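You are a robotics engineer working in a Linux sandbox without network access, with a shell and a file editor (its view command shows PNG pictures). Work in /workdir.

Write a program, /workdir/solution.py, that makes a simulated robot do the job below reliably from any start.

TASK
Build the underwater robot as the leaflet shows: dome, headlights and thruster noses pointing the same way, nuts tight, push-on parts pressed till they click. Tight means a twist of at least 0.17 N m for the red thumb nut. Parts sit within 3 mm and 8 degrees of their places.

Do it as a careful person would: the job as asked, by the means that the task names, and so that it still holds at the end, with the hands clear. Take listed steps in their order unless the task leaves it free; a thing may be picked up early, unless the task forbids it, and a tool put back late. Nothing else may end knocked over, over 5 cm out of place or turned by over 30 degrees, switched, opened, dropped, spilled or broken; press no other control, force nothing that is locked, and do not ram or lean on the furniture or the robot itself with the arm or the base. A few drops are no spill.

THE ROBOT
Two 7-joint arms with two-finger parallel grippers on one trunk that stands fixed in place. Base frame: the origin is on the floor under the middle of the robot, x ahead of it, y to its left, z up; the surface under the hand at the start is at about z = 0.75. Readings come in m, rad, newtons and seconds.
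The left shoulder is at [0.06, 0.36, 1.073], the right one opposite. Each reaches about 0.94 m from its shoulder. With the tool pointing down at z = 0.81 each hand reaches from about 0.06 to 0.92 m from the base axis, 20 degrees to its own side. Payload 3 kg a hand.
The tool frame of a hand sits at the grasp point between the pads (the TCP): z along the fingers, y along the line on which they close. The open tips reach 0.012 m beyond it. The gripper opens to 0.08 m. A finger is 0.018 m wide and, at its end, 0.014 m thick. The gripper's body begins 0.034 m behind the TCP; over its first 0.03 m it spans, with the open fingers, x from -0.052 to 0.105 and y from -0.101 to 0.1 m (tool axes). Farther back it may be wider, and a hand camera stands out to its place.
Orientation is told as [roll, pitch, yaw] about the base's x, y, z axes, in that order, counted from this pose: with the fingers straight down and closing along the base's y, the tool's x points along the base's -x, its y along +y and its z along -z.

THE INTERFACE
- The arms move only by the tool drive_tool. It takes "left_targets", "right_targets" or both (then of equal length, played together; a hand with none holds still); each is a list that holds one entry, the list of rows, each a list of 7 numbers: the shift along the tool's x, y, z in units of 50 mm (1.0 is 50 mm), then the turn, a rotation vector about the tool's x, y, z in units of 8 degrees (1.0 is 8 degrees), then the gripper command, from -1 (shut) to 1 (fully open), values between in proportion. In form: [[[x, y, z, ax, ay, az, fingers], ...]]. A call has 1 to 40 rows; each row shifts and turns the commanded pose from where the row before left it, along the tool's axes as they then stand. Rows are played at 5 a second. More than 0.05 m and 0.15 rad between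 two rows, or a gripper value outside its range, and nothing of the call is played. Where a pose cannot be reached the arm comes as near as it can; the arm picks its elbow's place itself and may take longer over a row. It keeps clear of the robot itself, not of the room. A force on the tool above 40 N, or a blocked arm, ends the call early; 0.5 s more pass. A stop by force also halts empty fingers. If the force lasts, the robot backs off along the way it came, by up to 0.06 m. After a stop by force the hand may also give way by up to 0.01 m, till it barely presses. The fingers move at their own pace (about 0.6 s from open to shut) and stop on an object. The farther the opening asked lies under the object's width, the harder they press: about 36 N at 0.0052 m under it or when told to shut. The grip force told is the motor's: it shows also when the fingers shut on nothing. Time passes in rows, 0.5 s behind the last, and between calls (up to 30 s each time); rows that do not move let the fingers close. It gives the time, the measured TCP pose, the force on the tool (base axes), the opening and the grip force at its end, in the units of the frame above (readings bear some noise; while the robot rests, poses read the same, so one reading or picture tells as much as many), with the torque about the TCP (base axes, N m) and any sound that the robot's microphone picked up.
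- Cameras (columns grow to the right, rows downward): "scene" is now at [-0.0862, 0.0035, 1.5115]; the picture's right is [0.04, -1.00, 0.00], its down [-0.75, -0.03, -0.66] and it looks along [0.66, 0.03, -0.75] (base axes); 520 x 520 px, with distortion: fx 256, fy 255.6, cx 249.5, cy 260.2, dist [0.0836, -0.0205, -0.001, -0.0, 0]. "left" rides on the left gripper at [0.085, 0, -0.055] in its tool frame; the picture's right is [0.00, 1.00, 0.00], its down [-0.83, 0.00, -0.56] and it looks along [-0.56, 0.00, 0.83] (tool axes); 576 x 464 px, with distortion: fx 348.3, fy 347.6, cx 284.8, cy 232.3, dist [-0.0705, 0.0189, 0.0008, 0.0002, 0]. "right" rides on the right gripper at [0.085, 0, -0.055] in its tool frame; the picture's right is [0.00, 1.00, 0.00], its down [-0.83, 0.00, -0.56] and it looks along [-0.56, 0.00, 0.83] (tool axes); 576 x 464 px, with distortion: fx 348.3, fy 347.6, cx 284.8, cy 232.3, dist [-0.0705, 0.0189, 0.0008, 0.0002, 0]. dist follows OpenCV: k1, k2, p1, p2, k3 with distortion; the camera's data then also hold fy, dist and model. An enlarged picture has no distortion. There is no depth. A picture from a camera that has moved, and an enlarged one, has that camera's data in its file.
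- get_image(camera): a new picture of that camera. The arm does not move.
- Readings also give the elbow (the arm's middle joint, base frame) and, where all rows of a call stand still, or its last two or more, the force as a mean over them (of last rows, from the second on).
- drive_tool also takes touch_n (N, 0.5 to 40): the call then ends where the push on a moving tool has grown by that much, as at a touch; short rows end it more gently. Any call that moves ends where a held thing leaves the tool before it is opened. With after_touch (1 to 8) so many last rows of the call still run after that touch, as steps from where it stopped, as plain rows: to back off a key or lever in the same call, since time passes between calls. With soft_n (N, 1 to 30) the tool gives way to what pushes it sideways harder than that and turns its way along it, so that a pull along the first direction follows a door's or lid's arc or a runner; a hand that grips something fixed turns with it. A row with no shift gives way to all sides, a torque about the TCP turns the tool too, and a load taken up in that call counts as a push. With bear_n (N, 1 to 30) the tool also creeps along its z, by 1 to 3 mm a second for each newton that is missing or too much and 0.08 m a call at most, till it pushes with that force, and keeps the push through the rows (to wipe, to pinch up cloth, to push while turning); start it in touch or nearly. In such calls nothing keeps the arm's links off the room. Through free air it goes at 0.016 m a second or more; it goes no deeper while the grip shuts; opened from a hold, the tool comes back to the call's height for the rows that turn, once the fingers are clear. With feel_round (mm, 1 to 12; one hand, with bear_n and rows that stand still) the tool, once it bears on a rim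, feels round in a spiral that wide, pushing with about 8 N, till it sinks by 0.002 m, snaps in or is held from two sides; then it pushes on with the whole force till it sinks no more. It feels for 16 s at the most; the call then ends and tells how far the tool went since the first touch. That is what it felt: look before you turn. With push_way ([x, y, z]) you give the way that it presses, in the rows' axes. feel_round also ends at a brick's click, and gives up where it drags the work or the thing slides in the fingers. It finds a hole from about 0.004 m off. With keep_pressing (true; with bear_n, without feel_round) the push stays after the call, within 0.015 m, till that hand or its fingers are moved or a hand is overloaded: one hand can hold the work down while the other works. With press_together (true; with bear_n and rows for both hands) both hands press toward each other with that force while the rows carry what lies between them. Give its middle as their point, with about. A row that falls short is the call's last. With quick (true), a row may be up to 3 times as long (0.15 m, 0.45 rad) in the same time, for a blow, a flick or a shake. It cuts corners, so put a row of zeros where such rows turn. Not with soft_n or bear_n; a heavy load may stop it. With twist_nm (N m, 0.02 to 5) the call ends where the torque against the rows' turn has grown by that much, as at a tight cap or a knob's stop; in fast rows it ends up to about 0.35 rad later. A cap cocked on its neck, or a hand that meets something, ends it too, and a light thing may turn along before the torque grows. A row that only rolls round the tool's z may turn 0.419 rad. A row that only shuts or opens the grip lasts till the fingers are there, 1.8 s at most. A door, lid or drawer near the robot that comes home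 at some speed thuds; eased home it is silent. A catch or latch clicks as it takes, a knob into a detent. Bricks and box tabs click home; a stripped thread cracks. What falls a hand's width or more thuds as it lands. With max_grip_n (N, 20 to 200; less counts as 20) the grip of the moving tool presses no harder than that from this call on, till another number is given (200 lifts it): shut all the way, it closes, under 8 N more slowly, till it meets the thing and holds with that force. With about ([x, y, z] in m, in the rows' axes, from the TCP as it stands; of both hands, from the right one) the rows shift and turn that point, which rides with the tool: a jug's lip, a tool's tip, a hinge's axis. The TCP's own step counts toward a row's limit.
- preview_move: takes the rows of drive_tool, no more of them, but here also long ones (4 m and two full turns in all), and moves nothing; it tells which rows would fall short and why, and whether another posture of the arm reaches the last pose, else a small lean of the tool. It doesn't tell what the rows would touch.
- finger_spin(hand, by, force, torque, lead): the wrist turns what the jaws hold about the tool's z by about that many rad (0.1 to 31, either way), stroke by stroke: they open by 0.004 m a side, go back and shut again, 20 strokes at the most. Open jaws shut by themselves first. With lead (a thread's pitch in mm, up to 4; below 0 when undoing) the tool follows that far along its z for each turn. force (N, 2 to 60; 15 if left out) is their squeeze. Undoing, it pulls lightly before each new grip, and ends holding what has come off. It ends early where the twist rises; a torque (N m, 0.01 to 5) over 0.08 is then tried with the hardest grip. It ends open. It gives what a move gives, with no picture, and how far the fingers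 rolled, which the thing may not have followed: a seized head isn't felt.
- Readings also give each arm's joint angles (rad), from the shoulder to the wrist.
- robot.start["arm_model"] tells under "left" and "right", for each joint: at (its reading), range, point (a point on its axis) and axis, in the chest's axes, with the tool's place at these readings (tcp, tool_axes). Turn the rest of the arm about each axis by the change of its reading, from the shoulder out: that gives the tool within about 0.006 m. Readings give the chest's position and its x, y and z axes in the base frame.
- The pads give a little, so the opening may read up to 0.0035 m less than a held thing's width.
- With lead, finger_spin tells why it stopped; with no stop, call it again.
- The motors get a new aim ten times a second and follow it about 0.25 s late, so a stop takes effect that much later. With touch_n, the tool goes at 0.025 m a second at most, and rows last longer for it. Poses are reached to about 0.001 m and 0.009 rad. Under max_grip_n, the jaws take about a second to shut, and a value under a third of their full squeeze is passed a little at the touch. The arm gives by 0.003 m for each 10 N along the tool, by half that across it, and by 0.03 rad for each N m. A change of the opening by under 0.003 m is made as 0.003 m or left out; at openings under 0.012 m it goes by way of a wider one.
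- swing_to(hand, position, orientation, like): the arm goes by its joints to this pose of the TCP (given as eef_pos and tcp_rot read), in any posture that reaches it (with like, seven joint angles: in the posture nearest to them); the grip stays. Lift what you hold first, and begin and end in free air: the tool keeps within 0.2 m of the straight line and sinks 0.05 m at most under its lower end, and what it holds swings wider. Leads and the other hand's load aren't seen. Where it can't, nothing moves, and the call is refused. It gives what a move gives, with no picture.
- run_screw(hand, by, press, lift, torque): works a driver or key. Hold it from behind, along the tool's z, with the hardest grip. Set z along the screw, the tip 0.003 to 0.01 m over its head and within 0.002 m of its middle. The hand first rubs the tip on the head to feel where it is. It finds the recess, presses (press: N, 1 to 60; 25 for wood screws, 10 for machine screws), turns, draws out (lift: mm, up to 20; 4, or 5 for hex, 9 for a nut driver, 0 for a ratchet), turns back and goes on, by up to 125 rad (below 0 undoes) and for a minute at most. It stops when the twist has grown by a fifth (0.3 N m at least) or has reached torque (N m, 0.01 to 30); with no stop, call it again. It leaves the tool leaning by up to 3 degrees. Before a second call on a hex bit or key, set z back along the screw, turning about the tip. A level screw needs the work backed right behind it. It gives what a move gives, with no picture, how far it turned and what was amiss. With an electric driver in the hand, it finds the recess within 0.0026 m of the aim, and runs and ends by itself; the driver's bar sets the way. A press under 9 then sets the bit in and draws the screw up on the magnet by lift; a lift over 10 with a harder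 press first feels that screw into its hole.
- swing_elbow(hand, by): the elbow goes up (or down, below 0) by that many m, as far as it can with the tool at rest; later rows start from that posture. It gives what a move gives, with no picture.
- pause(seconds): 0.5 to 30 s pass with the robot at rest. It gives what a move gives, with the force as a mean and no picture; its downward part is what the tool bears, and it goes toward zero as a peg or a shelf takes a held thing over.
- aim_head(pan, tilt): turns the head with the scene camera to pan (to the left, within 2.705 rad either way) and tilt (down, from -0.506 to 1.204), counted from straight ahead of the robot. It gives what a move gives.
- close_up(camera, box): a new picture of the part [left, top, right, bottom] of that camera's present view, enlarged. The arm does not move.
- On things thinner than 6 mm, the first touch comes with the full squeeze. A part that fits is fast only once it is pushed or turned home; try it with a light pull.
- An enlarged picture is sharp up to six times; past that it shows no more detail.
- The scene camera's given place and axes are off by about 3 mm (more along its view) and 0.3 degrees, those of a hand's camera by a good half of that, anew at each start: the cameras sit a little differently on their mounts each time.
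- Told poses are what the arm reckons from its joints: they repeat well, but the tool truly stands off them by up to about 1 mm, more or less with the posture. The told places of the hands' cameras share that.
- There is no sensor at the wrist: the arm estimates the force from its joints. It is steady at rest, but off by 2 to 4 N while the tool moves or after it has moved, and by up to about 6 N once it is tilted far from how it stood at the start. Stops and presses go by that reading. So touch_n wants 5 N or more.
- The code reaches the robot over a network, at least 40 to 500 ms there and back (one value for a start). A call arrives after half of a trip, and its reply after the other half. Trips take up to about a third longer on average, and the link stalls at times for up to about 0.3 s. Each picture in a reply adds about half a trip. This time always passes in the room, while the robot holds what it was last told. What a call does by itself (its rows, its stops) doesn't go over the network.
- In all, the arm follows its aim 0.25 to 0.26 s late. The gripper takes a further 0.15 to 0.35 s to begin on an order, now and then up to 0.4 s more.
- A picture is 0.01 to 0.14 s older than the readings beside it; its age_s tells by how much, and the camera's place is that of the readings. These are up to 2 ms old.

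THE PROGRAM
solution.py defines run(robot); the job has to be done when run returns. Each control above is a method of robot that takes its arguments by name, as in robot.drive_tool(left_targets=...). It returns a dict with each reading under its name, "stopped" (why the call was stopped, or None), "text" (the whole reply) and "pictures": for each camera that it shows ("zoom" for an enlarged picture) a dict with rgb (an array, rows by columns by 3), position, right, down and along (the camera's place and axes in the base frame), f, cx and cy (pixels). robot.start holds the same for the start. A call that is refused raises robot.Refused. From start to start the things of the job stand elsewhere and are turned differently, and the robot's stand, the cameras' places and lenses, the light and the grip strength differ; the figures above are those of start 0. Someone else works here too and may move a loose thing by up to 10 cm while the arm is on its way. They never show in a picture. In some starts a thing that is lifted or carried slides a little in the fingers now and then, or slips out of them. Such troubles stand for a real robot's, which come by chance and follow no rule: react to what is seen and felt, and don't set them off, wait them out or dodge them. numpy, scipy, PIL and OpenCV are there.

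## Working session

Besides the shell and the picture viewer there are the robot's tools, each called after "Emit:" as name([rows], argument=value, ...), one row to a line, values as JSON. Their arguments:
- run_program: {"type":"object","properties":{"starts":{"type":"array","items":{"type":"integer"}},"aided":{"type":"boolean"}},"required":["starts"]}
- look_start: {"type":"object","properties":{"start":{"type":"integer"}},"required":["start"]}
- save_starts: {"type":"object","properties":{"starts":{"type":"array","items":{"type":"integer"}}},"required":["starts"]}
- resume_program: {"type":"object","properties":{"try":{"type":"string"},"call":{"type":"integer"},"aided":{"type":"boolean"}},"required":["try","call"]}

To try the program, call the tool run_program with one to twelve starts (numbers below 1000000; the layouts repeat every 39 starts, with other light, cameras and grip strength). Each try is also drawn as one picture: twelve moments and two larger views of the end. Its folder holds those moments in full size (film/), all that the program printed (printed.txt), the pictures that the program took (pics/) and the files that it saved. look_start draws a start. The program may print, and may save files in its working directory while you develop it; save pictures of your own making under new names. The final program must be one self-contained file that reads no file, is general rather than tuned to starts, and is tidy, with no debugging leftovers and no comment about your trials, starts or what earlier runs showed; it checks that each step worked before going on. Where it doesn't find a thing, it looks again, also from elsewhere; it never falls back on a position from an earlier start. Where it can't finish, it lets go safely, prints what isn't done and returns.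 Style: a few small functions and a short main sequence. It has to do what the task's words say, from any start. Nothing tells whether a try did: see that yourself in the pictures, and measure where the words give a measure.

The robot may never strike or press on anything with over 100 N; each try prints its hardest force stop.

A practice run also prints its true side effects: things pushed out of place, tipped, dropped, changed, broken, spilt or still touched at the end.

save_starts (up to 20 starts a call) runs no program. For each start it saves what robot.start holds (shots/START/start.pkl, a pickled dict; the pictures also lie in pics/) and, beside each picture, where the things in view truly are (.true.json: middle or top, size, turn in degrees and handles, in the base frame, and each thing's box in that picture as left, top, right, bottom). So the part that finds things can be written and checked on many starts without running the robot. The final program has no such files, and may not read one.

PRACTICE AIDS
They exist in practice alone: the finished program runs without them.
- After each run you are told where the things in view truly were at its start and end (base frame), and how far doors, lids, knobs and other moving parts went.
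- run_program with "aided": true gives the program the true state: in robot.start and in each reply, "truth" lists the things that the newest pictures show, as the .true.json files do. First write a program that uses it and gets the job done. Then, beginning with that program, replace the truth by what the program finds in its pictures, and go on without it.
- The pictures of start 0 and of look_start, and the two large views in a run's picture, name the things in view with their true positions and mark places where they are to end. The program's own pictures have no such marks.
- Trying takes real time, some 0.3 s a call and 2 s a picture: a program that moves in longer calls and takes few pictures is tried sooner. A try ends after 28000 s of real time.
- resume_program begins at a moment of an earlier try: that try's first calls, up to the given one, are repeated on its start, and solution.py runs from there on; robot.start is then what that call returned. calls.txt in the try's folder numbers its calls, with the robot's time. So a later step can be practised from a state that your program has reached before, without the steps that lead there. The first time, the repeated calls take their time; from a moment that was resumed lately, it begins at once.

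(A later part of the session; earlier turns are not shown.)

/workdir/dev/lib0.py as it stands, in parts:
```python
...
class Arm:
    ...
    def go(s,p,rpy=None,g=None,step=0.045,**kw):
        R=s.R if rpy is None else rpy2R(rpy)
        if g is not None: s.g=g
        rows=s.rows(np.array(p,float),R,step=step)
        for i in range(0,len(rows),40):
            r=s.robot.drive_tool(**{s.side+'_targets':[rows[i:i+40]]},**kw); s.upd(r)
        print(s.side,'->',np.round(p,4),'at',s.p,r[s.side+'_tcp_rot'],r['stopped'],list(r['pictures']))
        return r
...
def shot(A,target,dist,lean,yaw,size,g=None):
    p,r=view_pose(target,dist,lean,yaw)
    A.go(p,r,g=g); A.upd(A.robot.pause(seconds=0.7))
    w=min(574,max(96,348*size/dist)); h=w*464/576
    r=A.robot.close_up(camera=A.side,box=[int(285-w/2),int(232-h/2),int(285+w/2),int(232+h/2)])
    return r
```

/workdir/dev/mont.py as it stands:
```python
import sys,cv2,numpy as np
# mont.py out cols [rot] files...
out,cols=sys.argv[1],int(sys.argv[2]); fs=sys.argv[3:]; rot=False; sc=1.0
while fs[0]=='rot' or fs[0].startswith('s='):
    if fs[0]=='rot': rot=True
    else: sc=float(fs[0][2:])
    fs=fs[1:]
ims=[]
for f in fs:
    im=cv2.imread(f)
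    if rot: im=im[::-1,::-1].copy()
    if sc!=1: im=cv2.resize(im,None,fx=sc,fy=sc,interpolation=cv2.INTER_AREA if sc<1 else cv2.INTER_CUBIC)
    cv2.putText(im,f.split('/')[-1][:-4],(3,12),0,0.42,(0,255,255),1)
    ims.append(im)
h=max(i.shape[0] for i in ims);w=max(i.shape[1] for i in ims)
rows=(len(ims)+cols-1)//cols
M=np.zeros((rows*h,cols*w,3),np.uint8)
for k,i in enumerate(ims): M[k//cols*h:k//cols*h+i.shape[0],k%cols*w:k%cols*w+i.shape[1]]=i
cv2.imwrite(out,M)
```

View /workdir/pics/a.png

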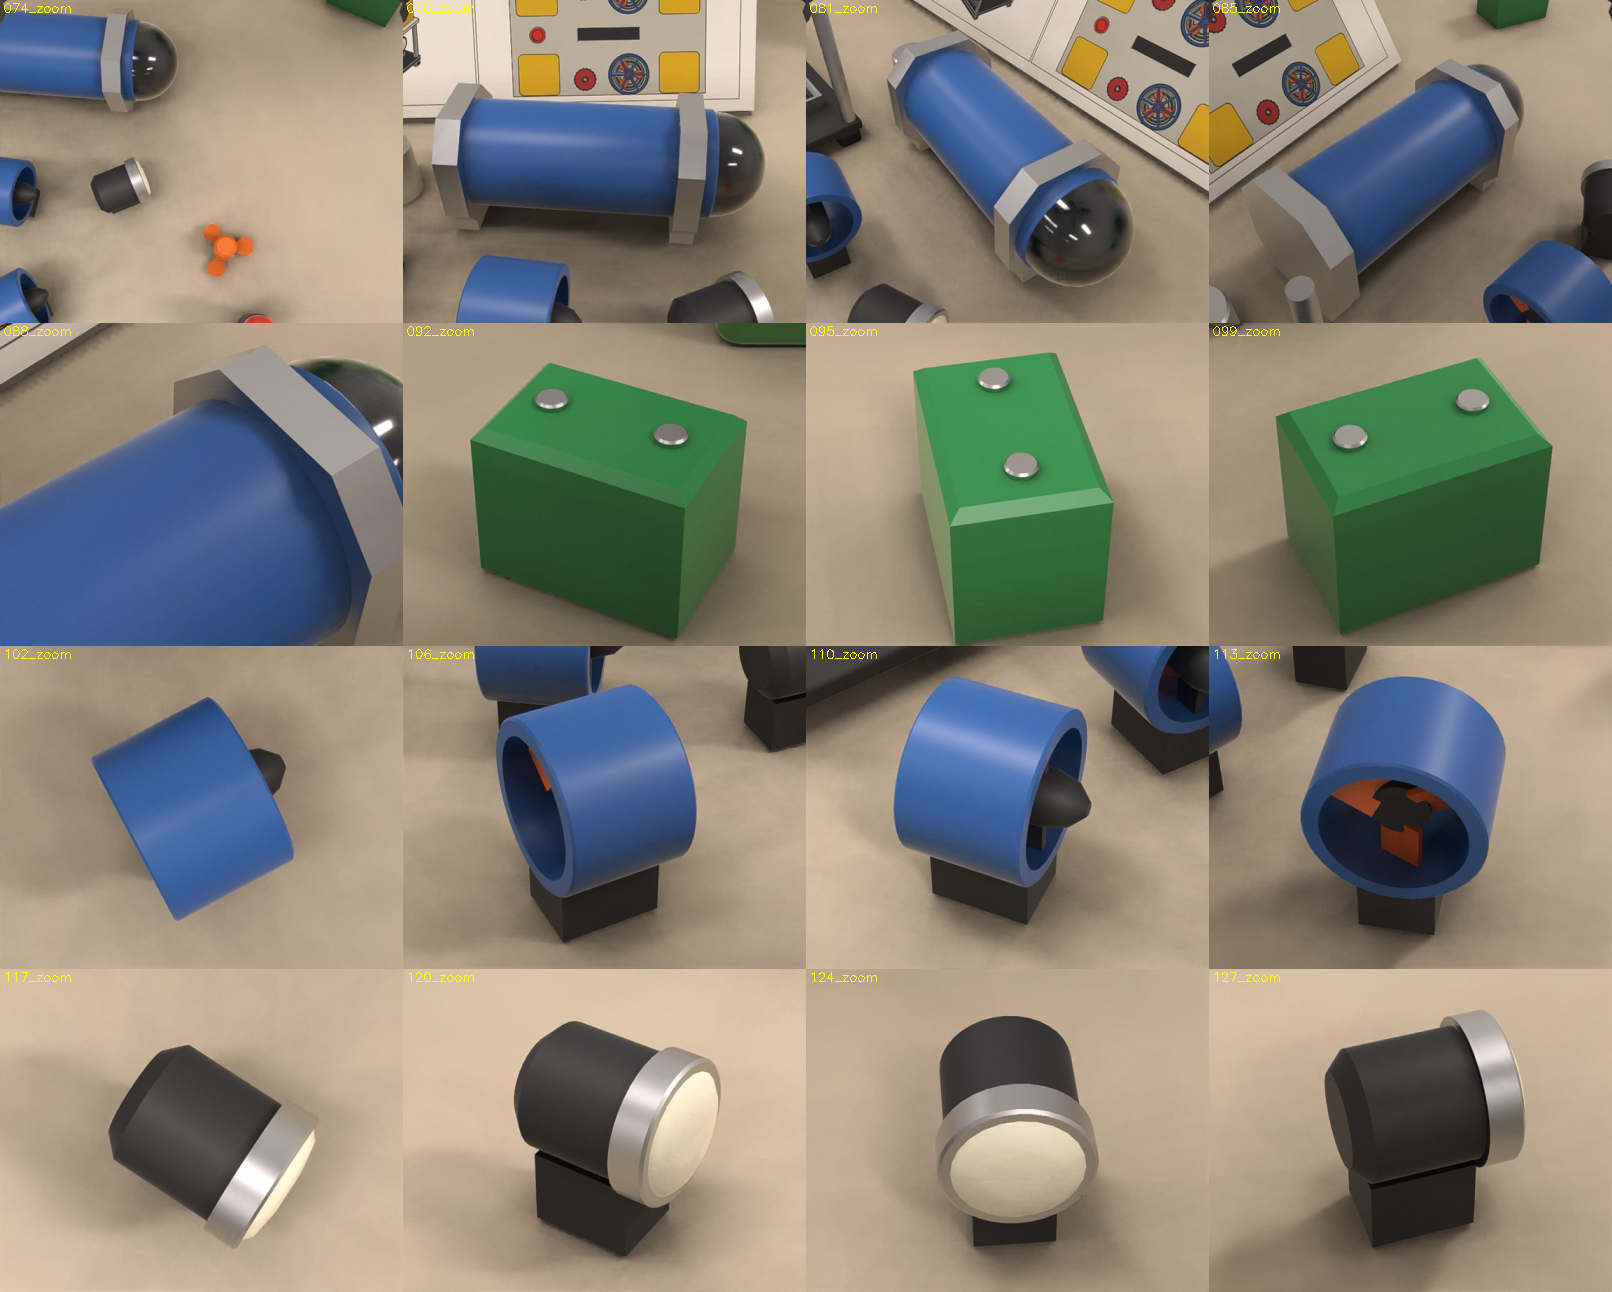

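View /workdir/pics/b.png

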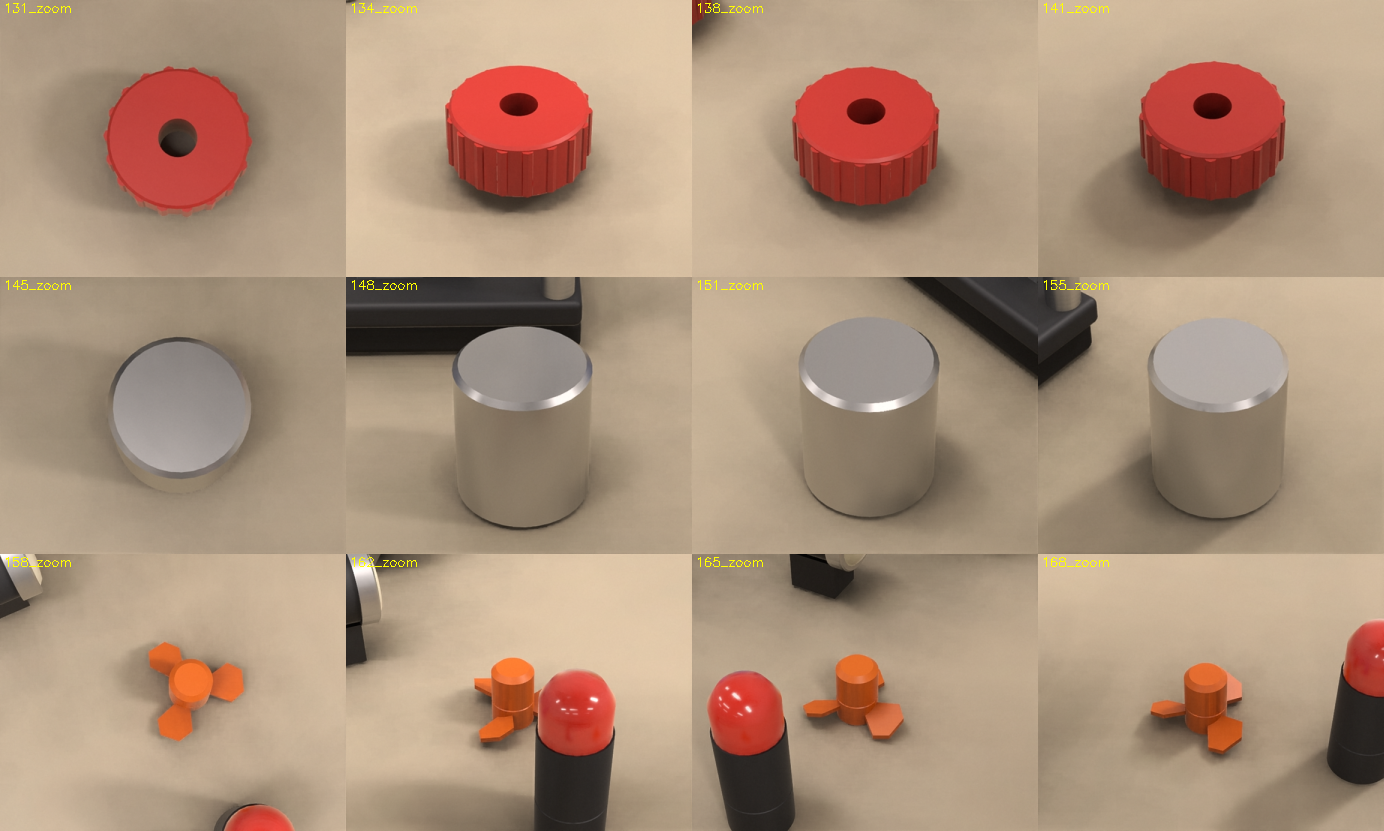

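```bash
cd /workdir; cat dev/lib0.py > solution.py; cat >> solution.py <<'E'
def run(robot):
    L,R=Arm(robot,'left'),Arm(robot,'right')
    # look at the left hand with the right camera
    L.go([0.6,0.2,0.95],[0,0,0],g=0.0)
    for yaw in (0,1.57,-1.57):
        L.go([0.6,0.2,0.95],[0,0,yaw])
        shot(R,[0.6,0.2,0.99],0.36,1.5,1.57,0.36)
    shot(R,[0.6,0.2,0.97],0.3,1.5,1.57,0.1)
    L.go([0.6,0.2,0.95],[0,0,0])
    shot(R,[0.6,0.2,0.97],0.3,1.5,1.57,0.1)
    L.go([0.6,0.2,1.15],[0,0,0])
    shot(R,[0.6,0.2,1.2],0.42,2.1,1.57,0.35)
    R.go([0.55,-0.35,1.1],[0,0,0])
    L.go([0.709,0.087,0.9],[0,0,1.57])
    robot.get_image(camera='left')
    r=L.go([0.709,0.087,0.815],step=0.01,touch_n=8); print(r['text'])
    r=L.go(L.p,g=-1); r=L.go(L.p,g=-1);print(r['text'])
    r=L.go(L.p+[0,0,0.05],step=0.01); print(robot.pause(seconds=1)['text'])
    robot.get_image(camera='left')
    r=L.go([0.6,0.45,L.p[2]],step=0.02)
    r=L.go([0.58,0.62,L.p[2]],step=0.02)
    robot.get_image(camera='left')
    r=L.go([0.709,0.1,L.p[2]],step=0.02)
    r=L.go([0.765,0.12,L.p[2]],step=0.02)
    r=L.go(L.p-[0,0,0.052],step=0.01,touch_n=6); print(r['text'])
    L.go(L.p,g=0); L.go(L.p+[0,0,0.1])
E
```

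```text
(no output)
```

Emit:
run_program(starts=[0], aided=true)

```text
start 0: the program ran to its end; ended at 70 s after 41 calls; force stops 0; side effects: none; picture: runs/007_start0/film.png
truly, at the start (base frame, m): vehicle frame middle [0.756, 0.061, 0.794], turned -90.0 degrees; pressure hull middle [0.854, -0.133, 0.779], turned -95.0 degrees; vehicle deck middle [0.926, 0.358, 0.767], turned -64.0 degrees; ballast weight middle [0.867, -0.03, 0.764], turned -120.0 degrees; ballast weight middle [0.652, -0.037, 0.764], turned -98.0 degrees; battery pack middle [0.912, -0.321, 0.768], turned -117.0 degrees; thruster middle [0.774, -0.109, 0.774], turned -98.0 degrees; headlight middle [0.777, -0.168, 0.769], turned -67.0 degrees; red thumb nut middle [0.577, -0.015, 0.757], turned -107.0 degrees; propeller middle [0.746, -0.229, 0.759], turned -83.0 degrees; propeller guard middle [0.606, 0.164, 0.764], turned -84.0 degrees; float middle [0.622, 0.254, 0.766], turned -58.0 degrees; float middle [0.724, 0.233, 0.766], turned -126.0 degrees; thruster middle [0.713, -0.12, 0.774], turned -62.0 degrees; headlight middle [0.6, -0.198, 0.769], turned -123.0 degrees; red thumb nut middle [0.584, -0.078, 0.757], turned -73.0 degrees
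truly, at the end (base frame, m): vehicle frame middle [0.815, 0.095, 0.794], turned -90.0 degrees; pressure hull middle [0.854, -0.133, 0.779], turned -95.0 degrees; vehicle deck middle [0.926, 0.358, 0.767], turned -64.0 degrees; ballast weight middle [0.867, -0.03, 0.764], turned -120.0 degrees; ballast weight middle [0.652, -0.037, 0.764], turned -98.0 degrees; battery pack middle [0.912, -0.321, 0.768], turned -117.0 degrees; thruster middle [0.774, -0.109, 0.774], turned -98.0 degrees; headlight middle [0.777, -0.168, 0.769], turned -67.0 degrees; red thumb nut middle [0.577, -0.015, 0.757], turned -107.0 degrees; propeller middle [0.746, -0.229, 0.759], turned -83.0 degrees; propeller guard middle [0.606, 0.164, 0.764], turned -84.0 degrees; float middle [0.622, 0.254, 0.766], turned -58.0 degrees; float middle [0.724, 0.233, 0.766], turned -126.0 degrees; thruster middle [0.713, -0.12, 0.774], turned -62.0 degrees; headlight middle [0.6, -0.198, 0.769], turned -123.0 degrees; red thumb nut middle [0.584, -0.078, 0.757], turned -73.0 degrees
act_force: [-0.3, -1.3, -6.3]
left_mean force: [-0.33, -1.21, -6.41]
left_torque: [0.25, 0.25, 0.03]
left_finger_gap: 0.0129
left_gripper_force: 35.8
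left_joint angles: [0.426, 0.721, -0.035, 1.552, 0.033, 0.874, 1.948]
left_elbow: [0.308, 0.251, 1.256]
right_eef_pos: [0.5501, -0.3489, 1.1009]
right_tcp_rot: [-0.007, -0.004, 0.002]
right_contact_force: [-0.3, 0.9, 1.1]
right_mean force: [-0.29, 0.98, 1.05]
right_torque: [-0.37, -0.12, 0.0]
right_finger_gap: 0.0801
right_gripper_force: 0.0
right_joint angles: [-0.227, -0.201, 0.237, 2.211, 0.045, 1.122, -0.016]
right_elbow: [0.0791, -0.345, 1.3989]
chest position: [0.0002, -0.0001, 1.0731]
chest axes: [[1.0, 0.0, -0.0001], [0.0, 1.0, 0.0], [0.0001, 0.0, 1.0]]
head pan, tilt: [0.045, 0.855]
left -> [0.6    0.45   0.8637] at [0.6006 0.45   0.8655] [0.003, 0.002, 1.569] None []
left -> [0.58   0.62   0.8655] at [0.5802 0.6207 0.8652] [0.003, 0.0, 1.571] None []
left -> [0.709  0.1    0.8652] at [0.7088 0.0991 0.866 ] [0.0, 0.002, 1.571] None []
left -> [0.765 0.12  0.866] at [0.7645 0.1202 0.8661] [0.0, 0.003, 1.571] None []
left -> [0.7645 0.1202 0.8141] at [0.7648 0.1203 0.8144] [-0.002, 0.005, 1.569] stopped in row 6 (left hand): the force on the tool changed by as much as was asked; the commanded pose now lies on the row's line, as far along as the tool got []
clock: 68.1
left_eef_pos: [0.7648, 0.1203, 0.8144]
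left_tcp_rot: [-0.002, 0.005, 1.569]
left_contact_force: [-0.3, 0.3, -0.5]
left_torque: [0.03, 0.04, 0.1]
left_finger_gap: 0.0129
left_gripper_force: 36.0
left_joint angles: [0.37, 0.935, -0.058, 1.306, 0.066, 0.899, 1.864]
left_elbow: [0.344, 0.255, 1.1939]
right_eef_pos: [0.5501, -0.3489, 1.101]
right_tcp_rot: [-0.007, -0.004, 0.002]
right_contact_force: [-0.1, 0.5, 0.8]
right_torque: [-0.25, -0.09, 0.09]
right_finger_gap: 0.0801
right_gripper_force: 0.0
right_joint angles: [-0.227, -0.201, 0.237, 2.211, 0.045, 1.122, -0.016]
right_elbow: [0.0791, -0.345, 1.3989]
left joints allow a turn about the tool's z of: [5.934, -0.349]
chest position: [0.0002, -0.0001, 1.0731]
chest axes: [[1.0, 0.0, -0.0001], [0.0, 1.0, 0.0], [0.0001, 0.0, 1.0]]
head pan, tilt: [0.045, 0.855]
stopped in row 6 (left hand): the force on the tool changed by as much as was asked; the commanded pose now lies on the row's line, as far along as the tool got
left -> [0.7648 0.1203 0.8144] at [0.7649 0.1202 0.8146] [-0.002, 0.005, 1.569] None []
left -> [0.7649 0.1202 0.9146] at [0.7649 0.1201 0.9142] [-0.002, 0.005, 1.569] None []
```

```bash
cd /workdir; F=($(ls runs/007_start0/pics/*zoom.png)); python3 dev/mont.py pics/a.png 3 rot ${F[@]} ;  grep -- '->' runs/007_start0/printed.txt | head -18 | cut -c1-130
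```

```text
left -> [0.6  0.2  0.95] at [0.6003 0.2002 0.9501] [0.0, 0.002, 0.0] None []
left -> [0.6  0.2  0.95] at [0.6002 0.2003 0.95  ] [0.0, 0.0, 0.0] None []
right -> [ 0.5998 -0.0633  1.0483] at [ 0.5998 -0.0631  1.048 ] [0.006, -0.906, 1.569] None []
left -> [0.6  0.2  0.95] at [0.5998 0.1992 0.9498] [0.0, -0.002, 1.571] None []
right -> [ 0.5998 -0.0633  1.0483] at [ 0.5995 -0.0633  1.0484] [0.005, -0.906, 1.568] None []
left -> [0.6  0.2  0.95] at [0.5998 0.2003 0.9503] [-0.002, -0.003, -1.574] None []
right -> [ 0.5998 -0.0633  1.0483] at [ 0.5998 -0.0636  1.0482] [-0.01, -0.906, 1.569] None []
right -> [ 0.5998 -0.0035  1.0241] at [ 0.5994 -0.0036  1.0235] [0.005, -0.904, 1.567] None []
left -> [0.6  0.2  0.95] at [0.5997 0.1996 0.9499] [-0.003, -0.007, 0.009] None []
right -> [ 0.5998 -0.0035  1.0241] at [ 0.5999 -0.004   1.0238] [0.005, -0.906, 1.567] None []
left -> [0.6  0.2  1.15] at [0.5999 0.1999 1.1503] [0.004, 0.002, -0.004] None []
right -> [ 0.5998 -0.1021  1.0692] at [ 0.5999 -0.1021  1.0695] [-0.01, -1.501, 1.583] None []
right -> [ 0.55 -0.35  1.1 ] at [ 0.5503 -0.3491  1.1008] [-0.007, -0.002, 0.003] None []
left -> [0.709 0.087 0.9  ] at [0.7086 0.0861 0.9002] [0.002, 0.002, 1.571] None []
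left -> [0.709 0.087 0.815] at [0.7104 0.0867 0.8145] [0.002, 0.002, 1.571] None []
left -> [0.7104 0.0867 0.8145] at [0.7099 0.0867 0.8144] [0.002, 0.003, 1.569] None []
left -> [0.7099 0.0867 0.8144] at [0.7095 0.0874 0.8147] [0.002, 0.002, 1.569] None []
left -> [0.7095 0.0874 0.8647] at [0.7104 0.0876 0.8637] [0.0, 0.003, 1.571] None []
```

View /workdir/pics/a.png

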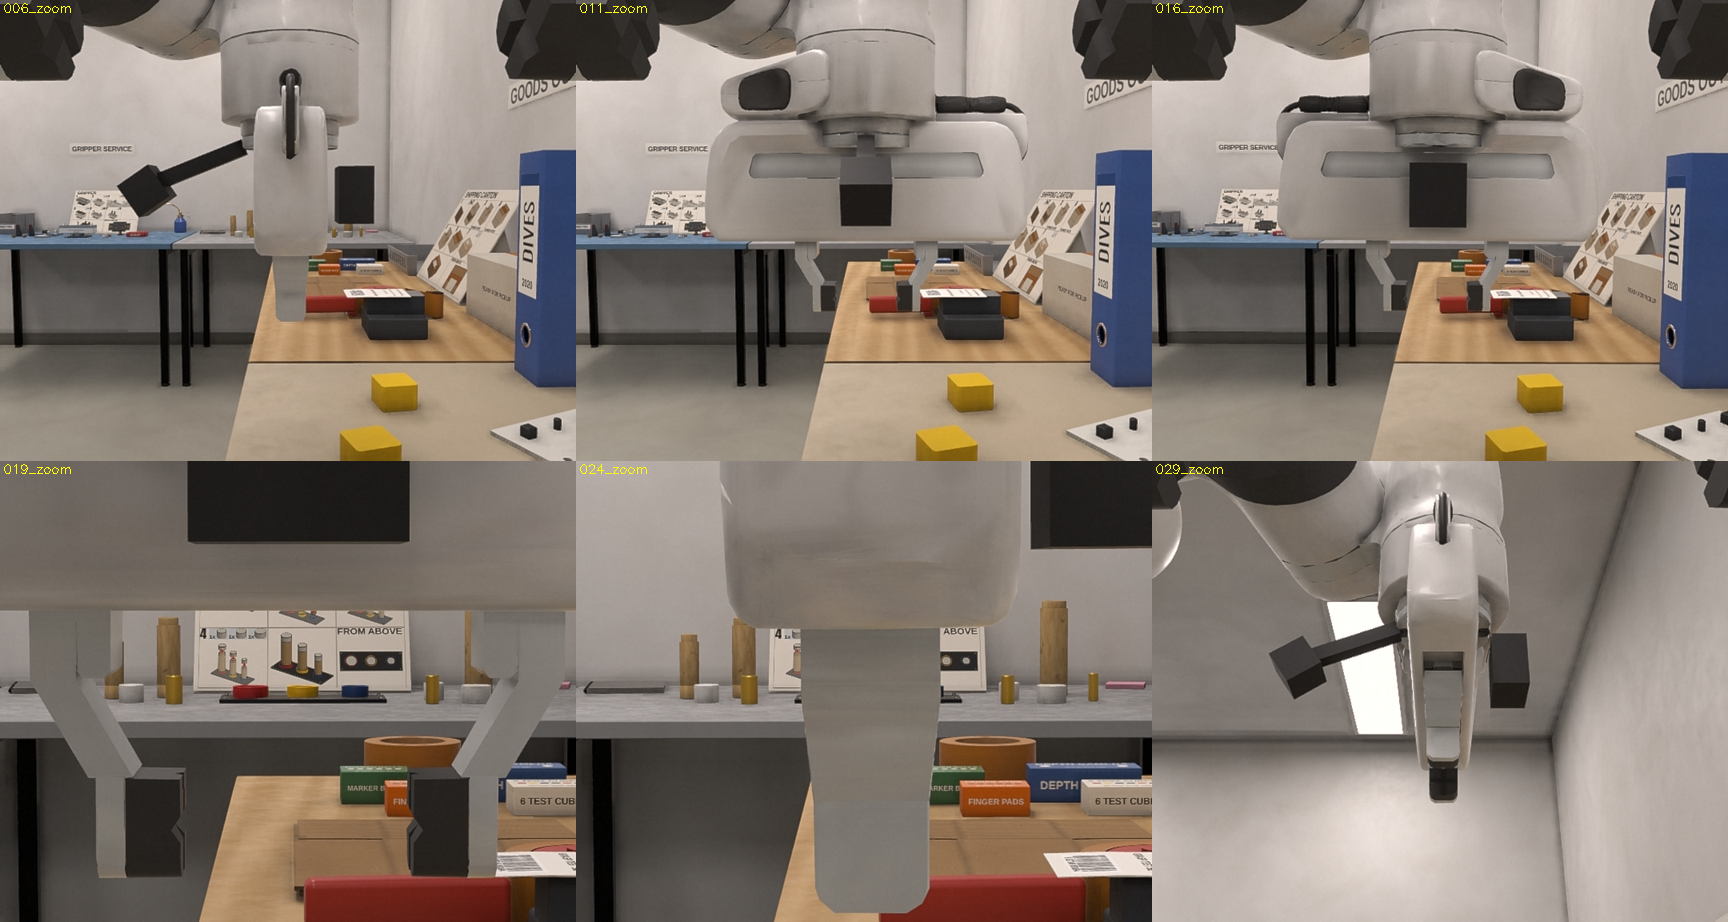

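View /workdir/runs/007_start0/film.png

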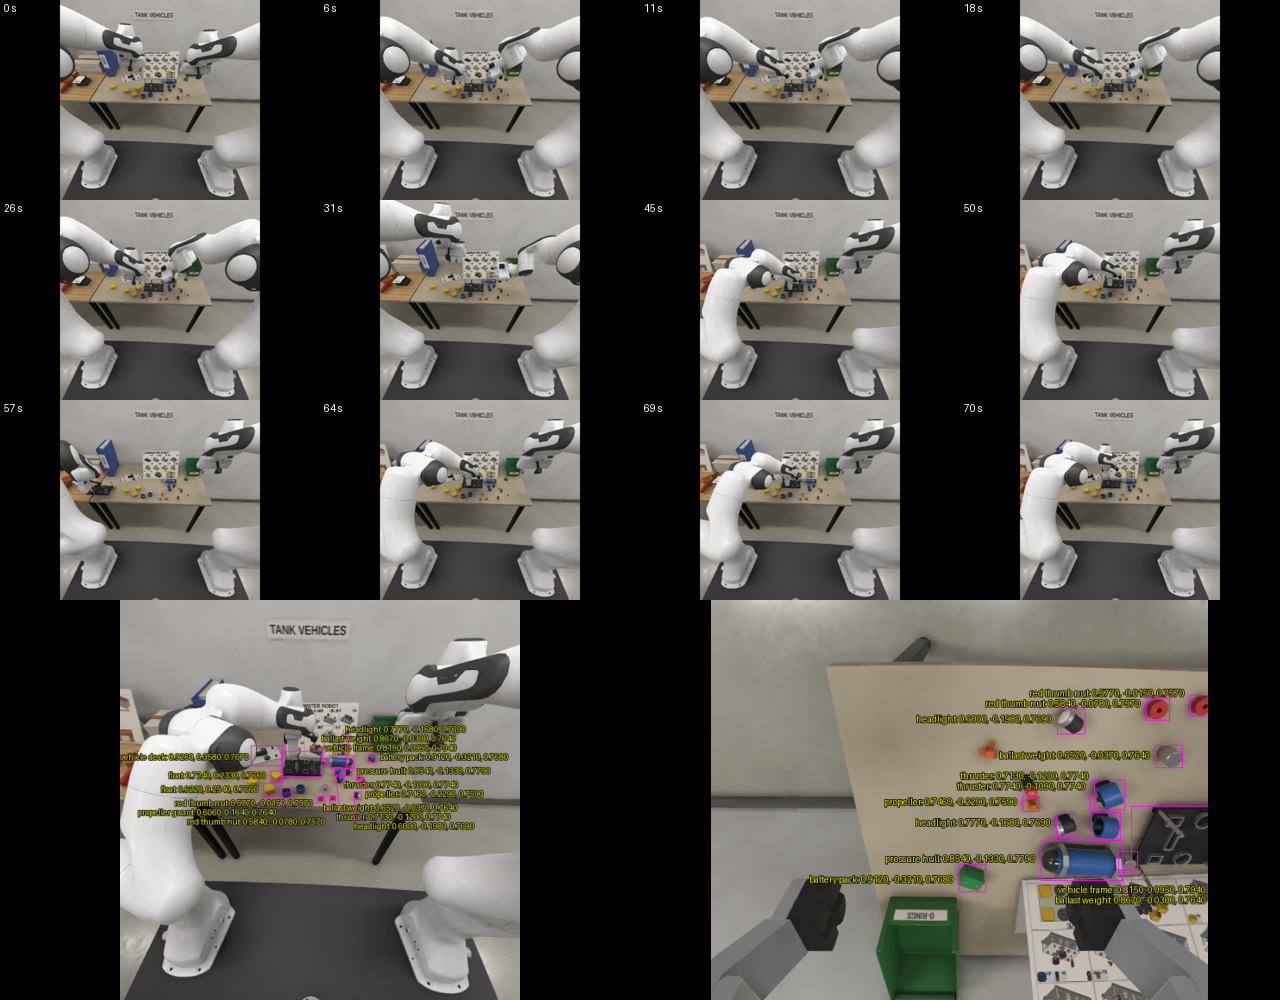

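```bash
cd /workdir; cat > dev/util.py <<'E'
import json,cv2,numpy as np,glob
from scipy.spatial.transform import Rotation as Rot
def load(f):
    p=json.load(open(f[:-4]+'.json'))
    p={k:(np.array(v,float) if isinstance(v,list) else v) for k,v in p.items()}
    p['rgb']=cv2.imread(f)[...,::-1].copy(); return p
def proj(p,P):
    d=np.array(P)-p['position']; z=d@p['along']; x=d@p['right']/z; y=d@p['down']/z
    k=p.get('dist',np.zeros(5)); r2=x*x+y*y; s=1+k[0]*r2+k[1]*r2*r2
    return np.stack([p['cx']+p['f']*x*s,p['cy']+p.get('fy',p['f'])*y*s],-1)
def rect(p,c,yaw,z,hx,hy,ppm,plane='xy',tick=10):
    """plane xy: at height z(mm); xz: at y=z, v is height"""
    u,v=np.meshgrid(np.arange(-hx*ppm,hx*ppm)/ppm,np.arange(hy*ppm,-hy*ppm,-1)/ppm)
    L={'xy':[u,v,0*u+z],'xz':[u,0*u+z,v+hy-5],'yz':[0*u+z,u,v+hy-5]}[plane]
    P=np.stack(L,-1)/1000@Rot.from_euler('z',yaw,degrees=True).as_matrix().T+[c[0],c[1],0.75]
    q=proj(p,P).astype(np.float32); im=cv2.remap(p['rgb'][...,::-1],q[...,0],q[...,1],cv2.INTER_CUBIC)
    off=0 if plane=='xy' else hy-5
    o=im.copy()
    for a in range(-hx//tick*tick,hx+1,tick):
        x=int((a+hx)*ppm); cv2.line(o,(x,0),(x,o.shape[0]),(0,255,255),1); cv2.putText(im,str(a),(x+1,10),0,.33,(0,255,255))
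    for a in range(-200,200,tick):
        y=int((hy-a+off)*ppm); cv2.line(o,(0,y),(o.shape[1],y),(0,255,255),1); cv2.putText(im,str(a),(0,y-1),0,.33,(0,255,255))
    return cv2.addWeighted(im,.8,o,.2,0)
def tri(obs,c,yaw):
    A=np.zeros((3,3));b=np.zeros(3)
    for p,u,v in obs:
        d=p['along']+p['right']*(u-p['cx'])/p['f']+p['down']*(v-p['cy'])/p['f'];d/=np.linalg.norm(d)
        M=np.eye(3)-np.outer(d,d);A+=M;b+=M@p['position']
    X=np.linalg.solve(A,b)
    return np.round((X-[c[0],c[1],0.75])@Rot.from_euler('z',yaw,degrees=True).as_matrix()*1000,1)
E
python3 - <<'E'
import sys; sys.path.insert(0,'dev')
from util import *
P={int(f[-12:-9]):load(f) for f in glob.glob('runs/006_start0/pics/*zoom.png')}
c=[0.756,0.061]
print('stud top',tri([(P[5],243,198),(P[8],939-576,211),(P[20],734-576,720-461),(P[34],1273-1152,1171-922)],c,-90))
print('pillar top',tri([(P[5],245,194),(P[30],900-576,998-922),(P[34],1283-1152,1126-922)],c,-90))
print('post top',tri([(P[5],408,172),(P[20],674-576,503-461),(P[34],1676-1152,1083-922)],c,-90))
print('green corner',tri([(P[5],302,293),(P[20],907-576,580-461),(P[34],1430-1152,1193-922)],c,-90))
print('plate corner',tri([(P[5],38,361),(P[20],972-576,819-461),(P[27],146,1279-922)],c,-90))
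c=[0.926,0.358]
print('deck corner',tri([(P[41],681-576,312),(P[44],254,833-461),(P[48],621-576,706-461)],c,-64))
print('deck hole',tri([(P[41],929-576,139),(P[44],245,590-461),(P[48],964-576,633-461)],c,-64))
print('deck shaft',tri([(P[41],817-576,160),(P[44],186,675-461),(P[48],863-576,612-461)],c,-64))
a=rect(P[5],[0.756,0.061],-90,21,115,70,5);b=rect(P[41],c,-64,4,115,70,5)
cv2.imwrite('pics/a.png',np.vstack([a,b]))
E
```

```text
stud top [-27.8 -49.7  88.2]
pillar top [-28.1 -49.9  74.8]
post top [-105.6  -60.8   75.3]
green corner [-56.9  19.1  19.6]
plate corner [111.2  68.8  10.6]
deck corner [111.2  67.7   2.8]
deck hole [-28.3 -49.8   3.2]
deck shaft [ 22.3 -45.1  12.6]
```

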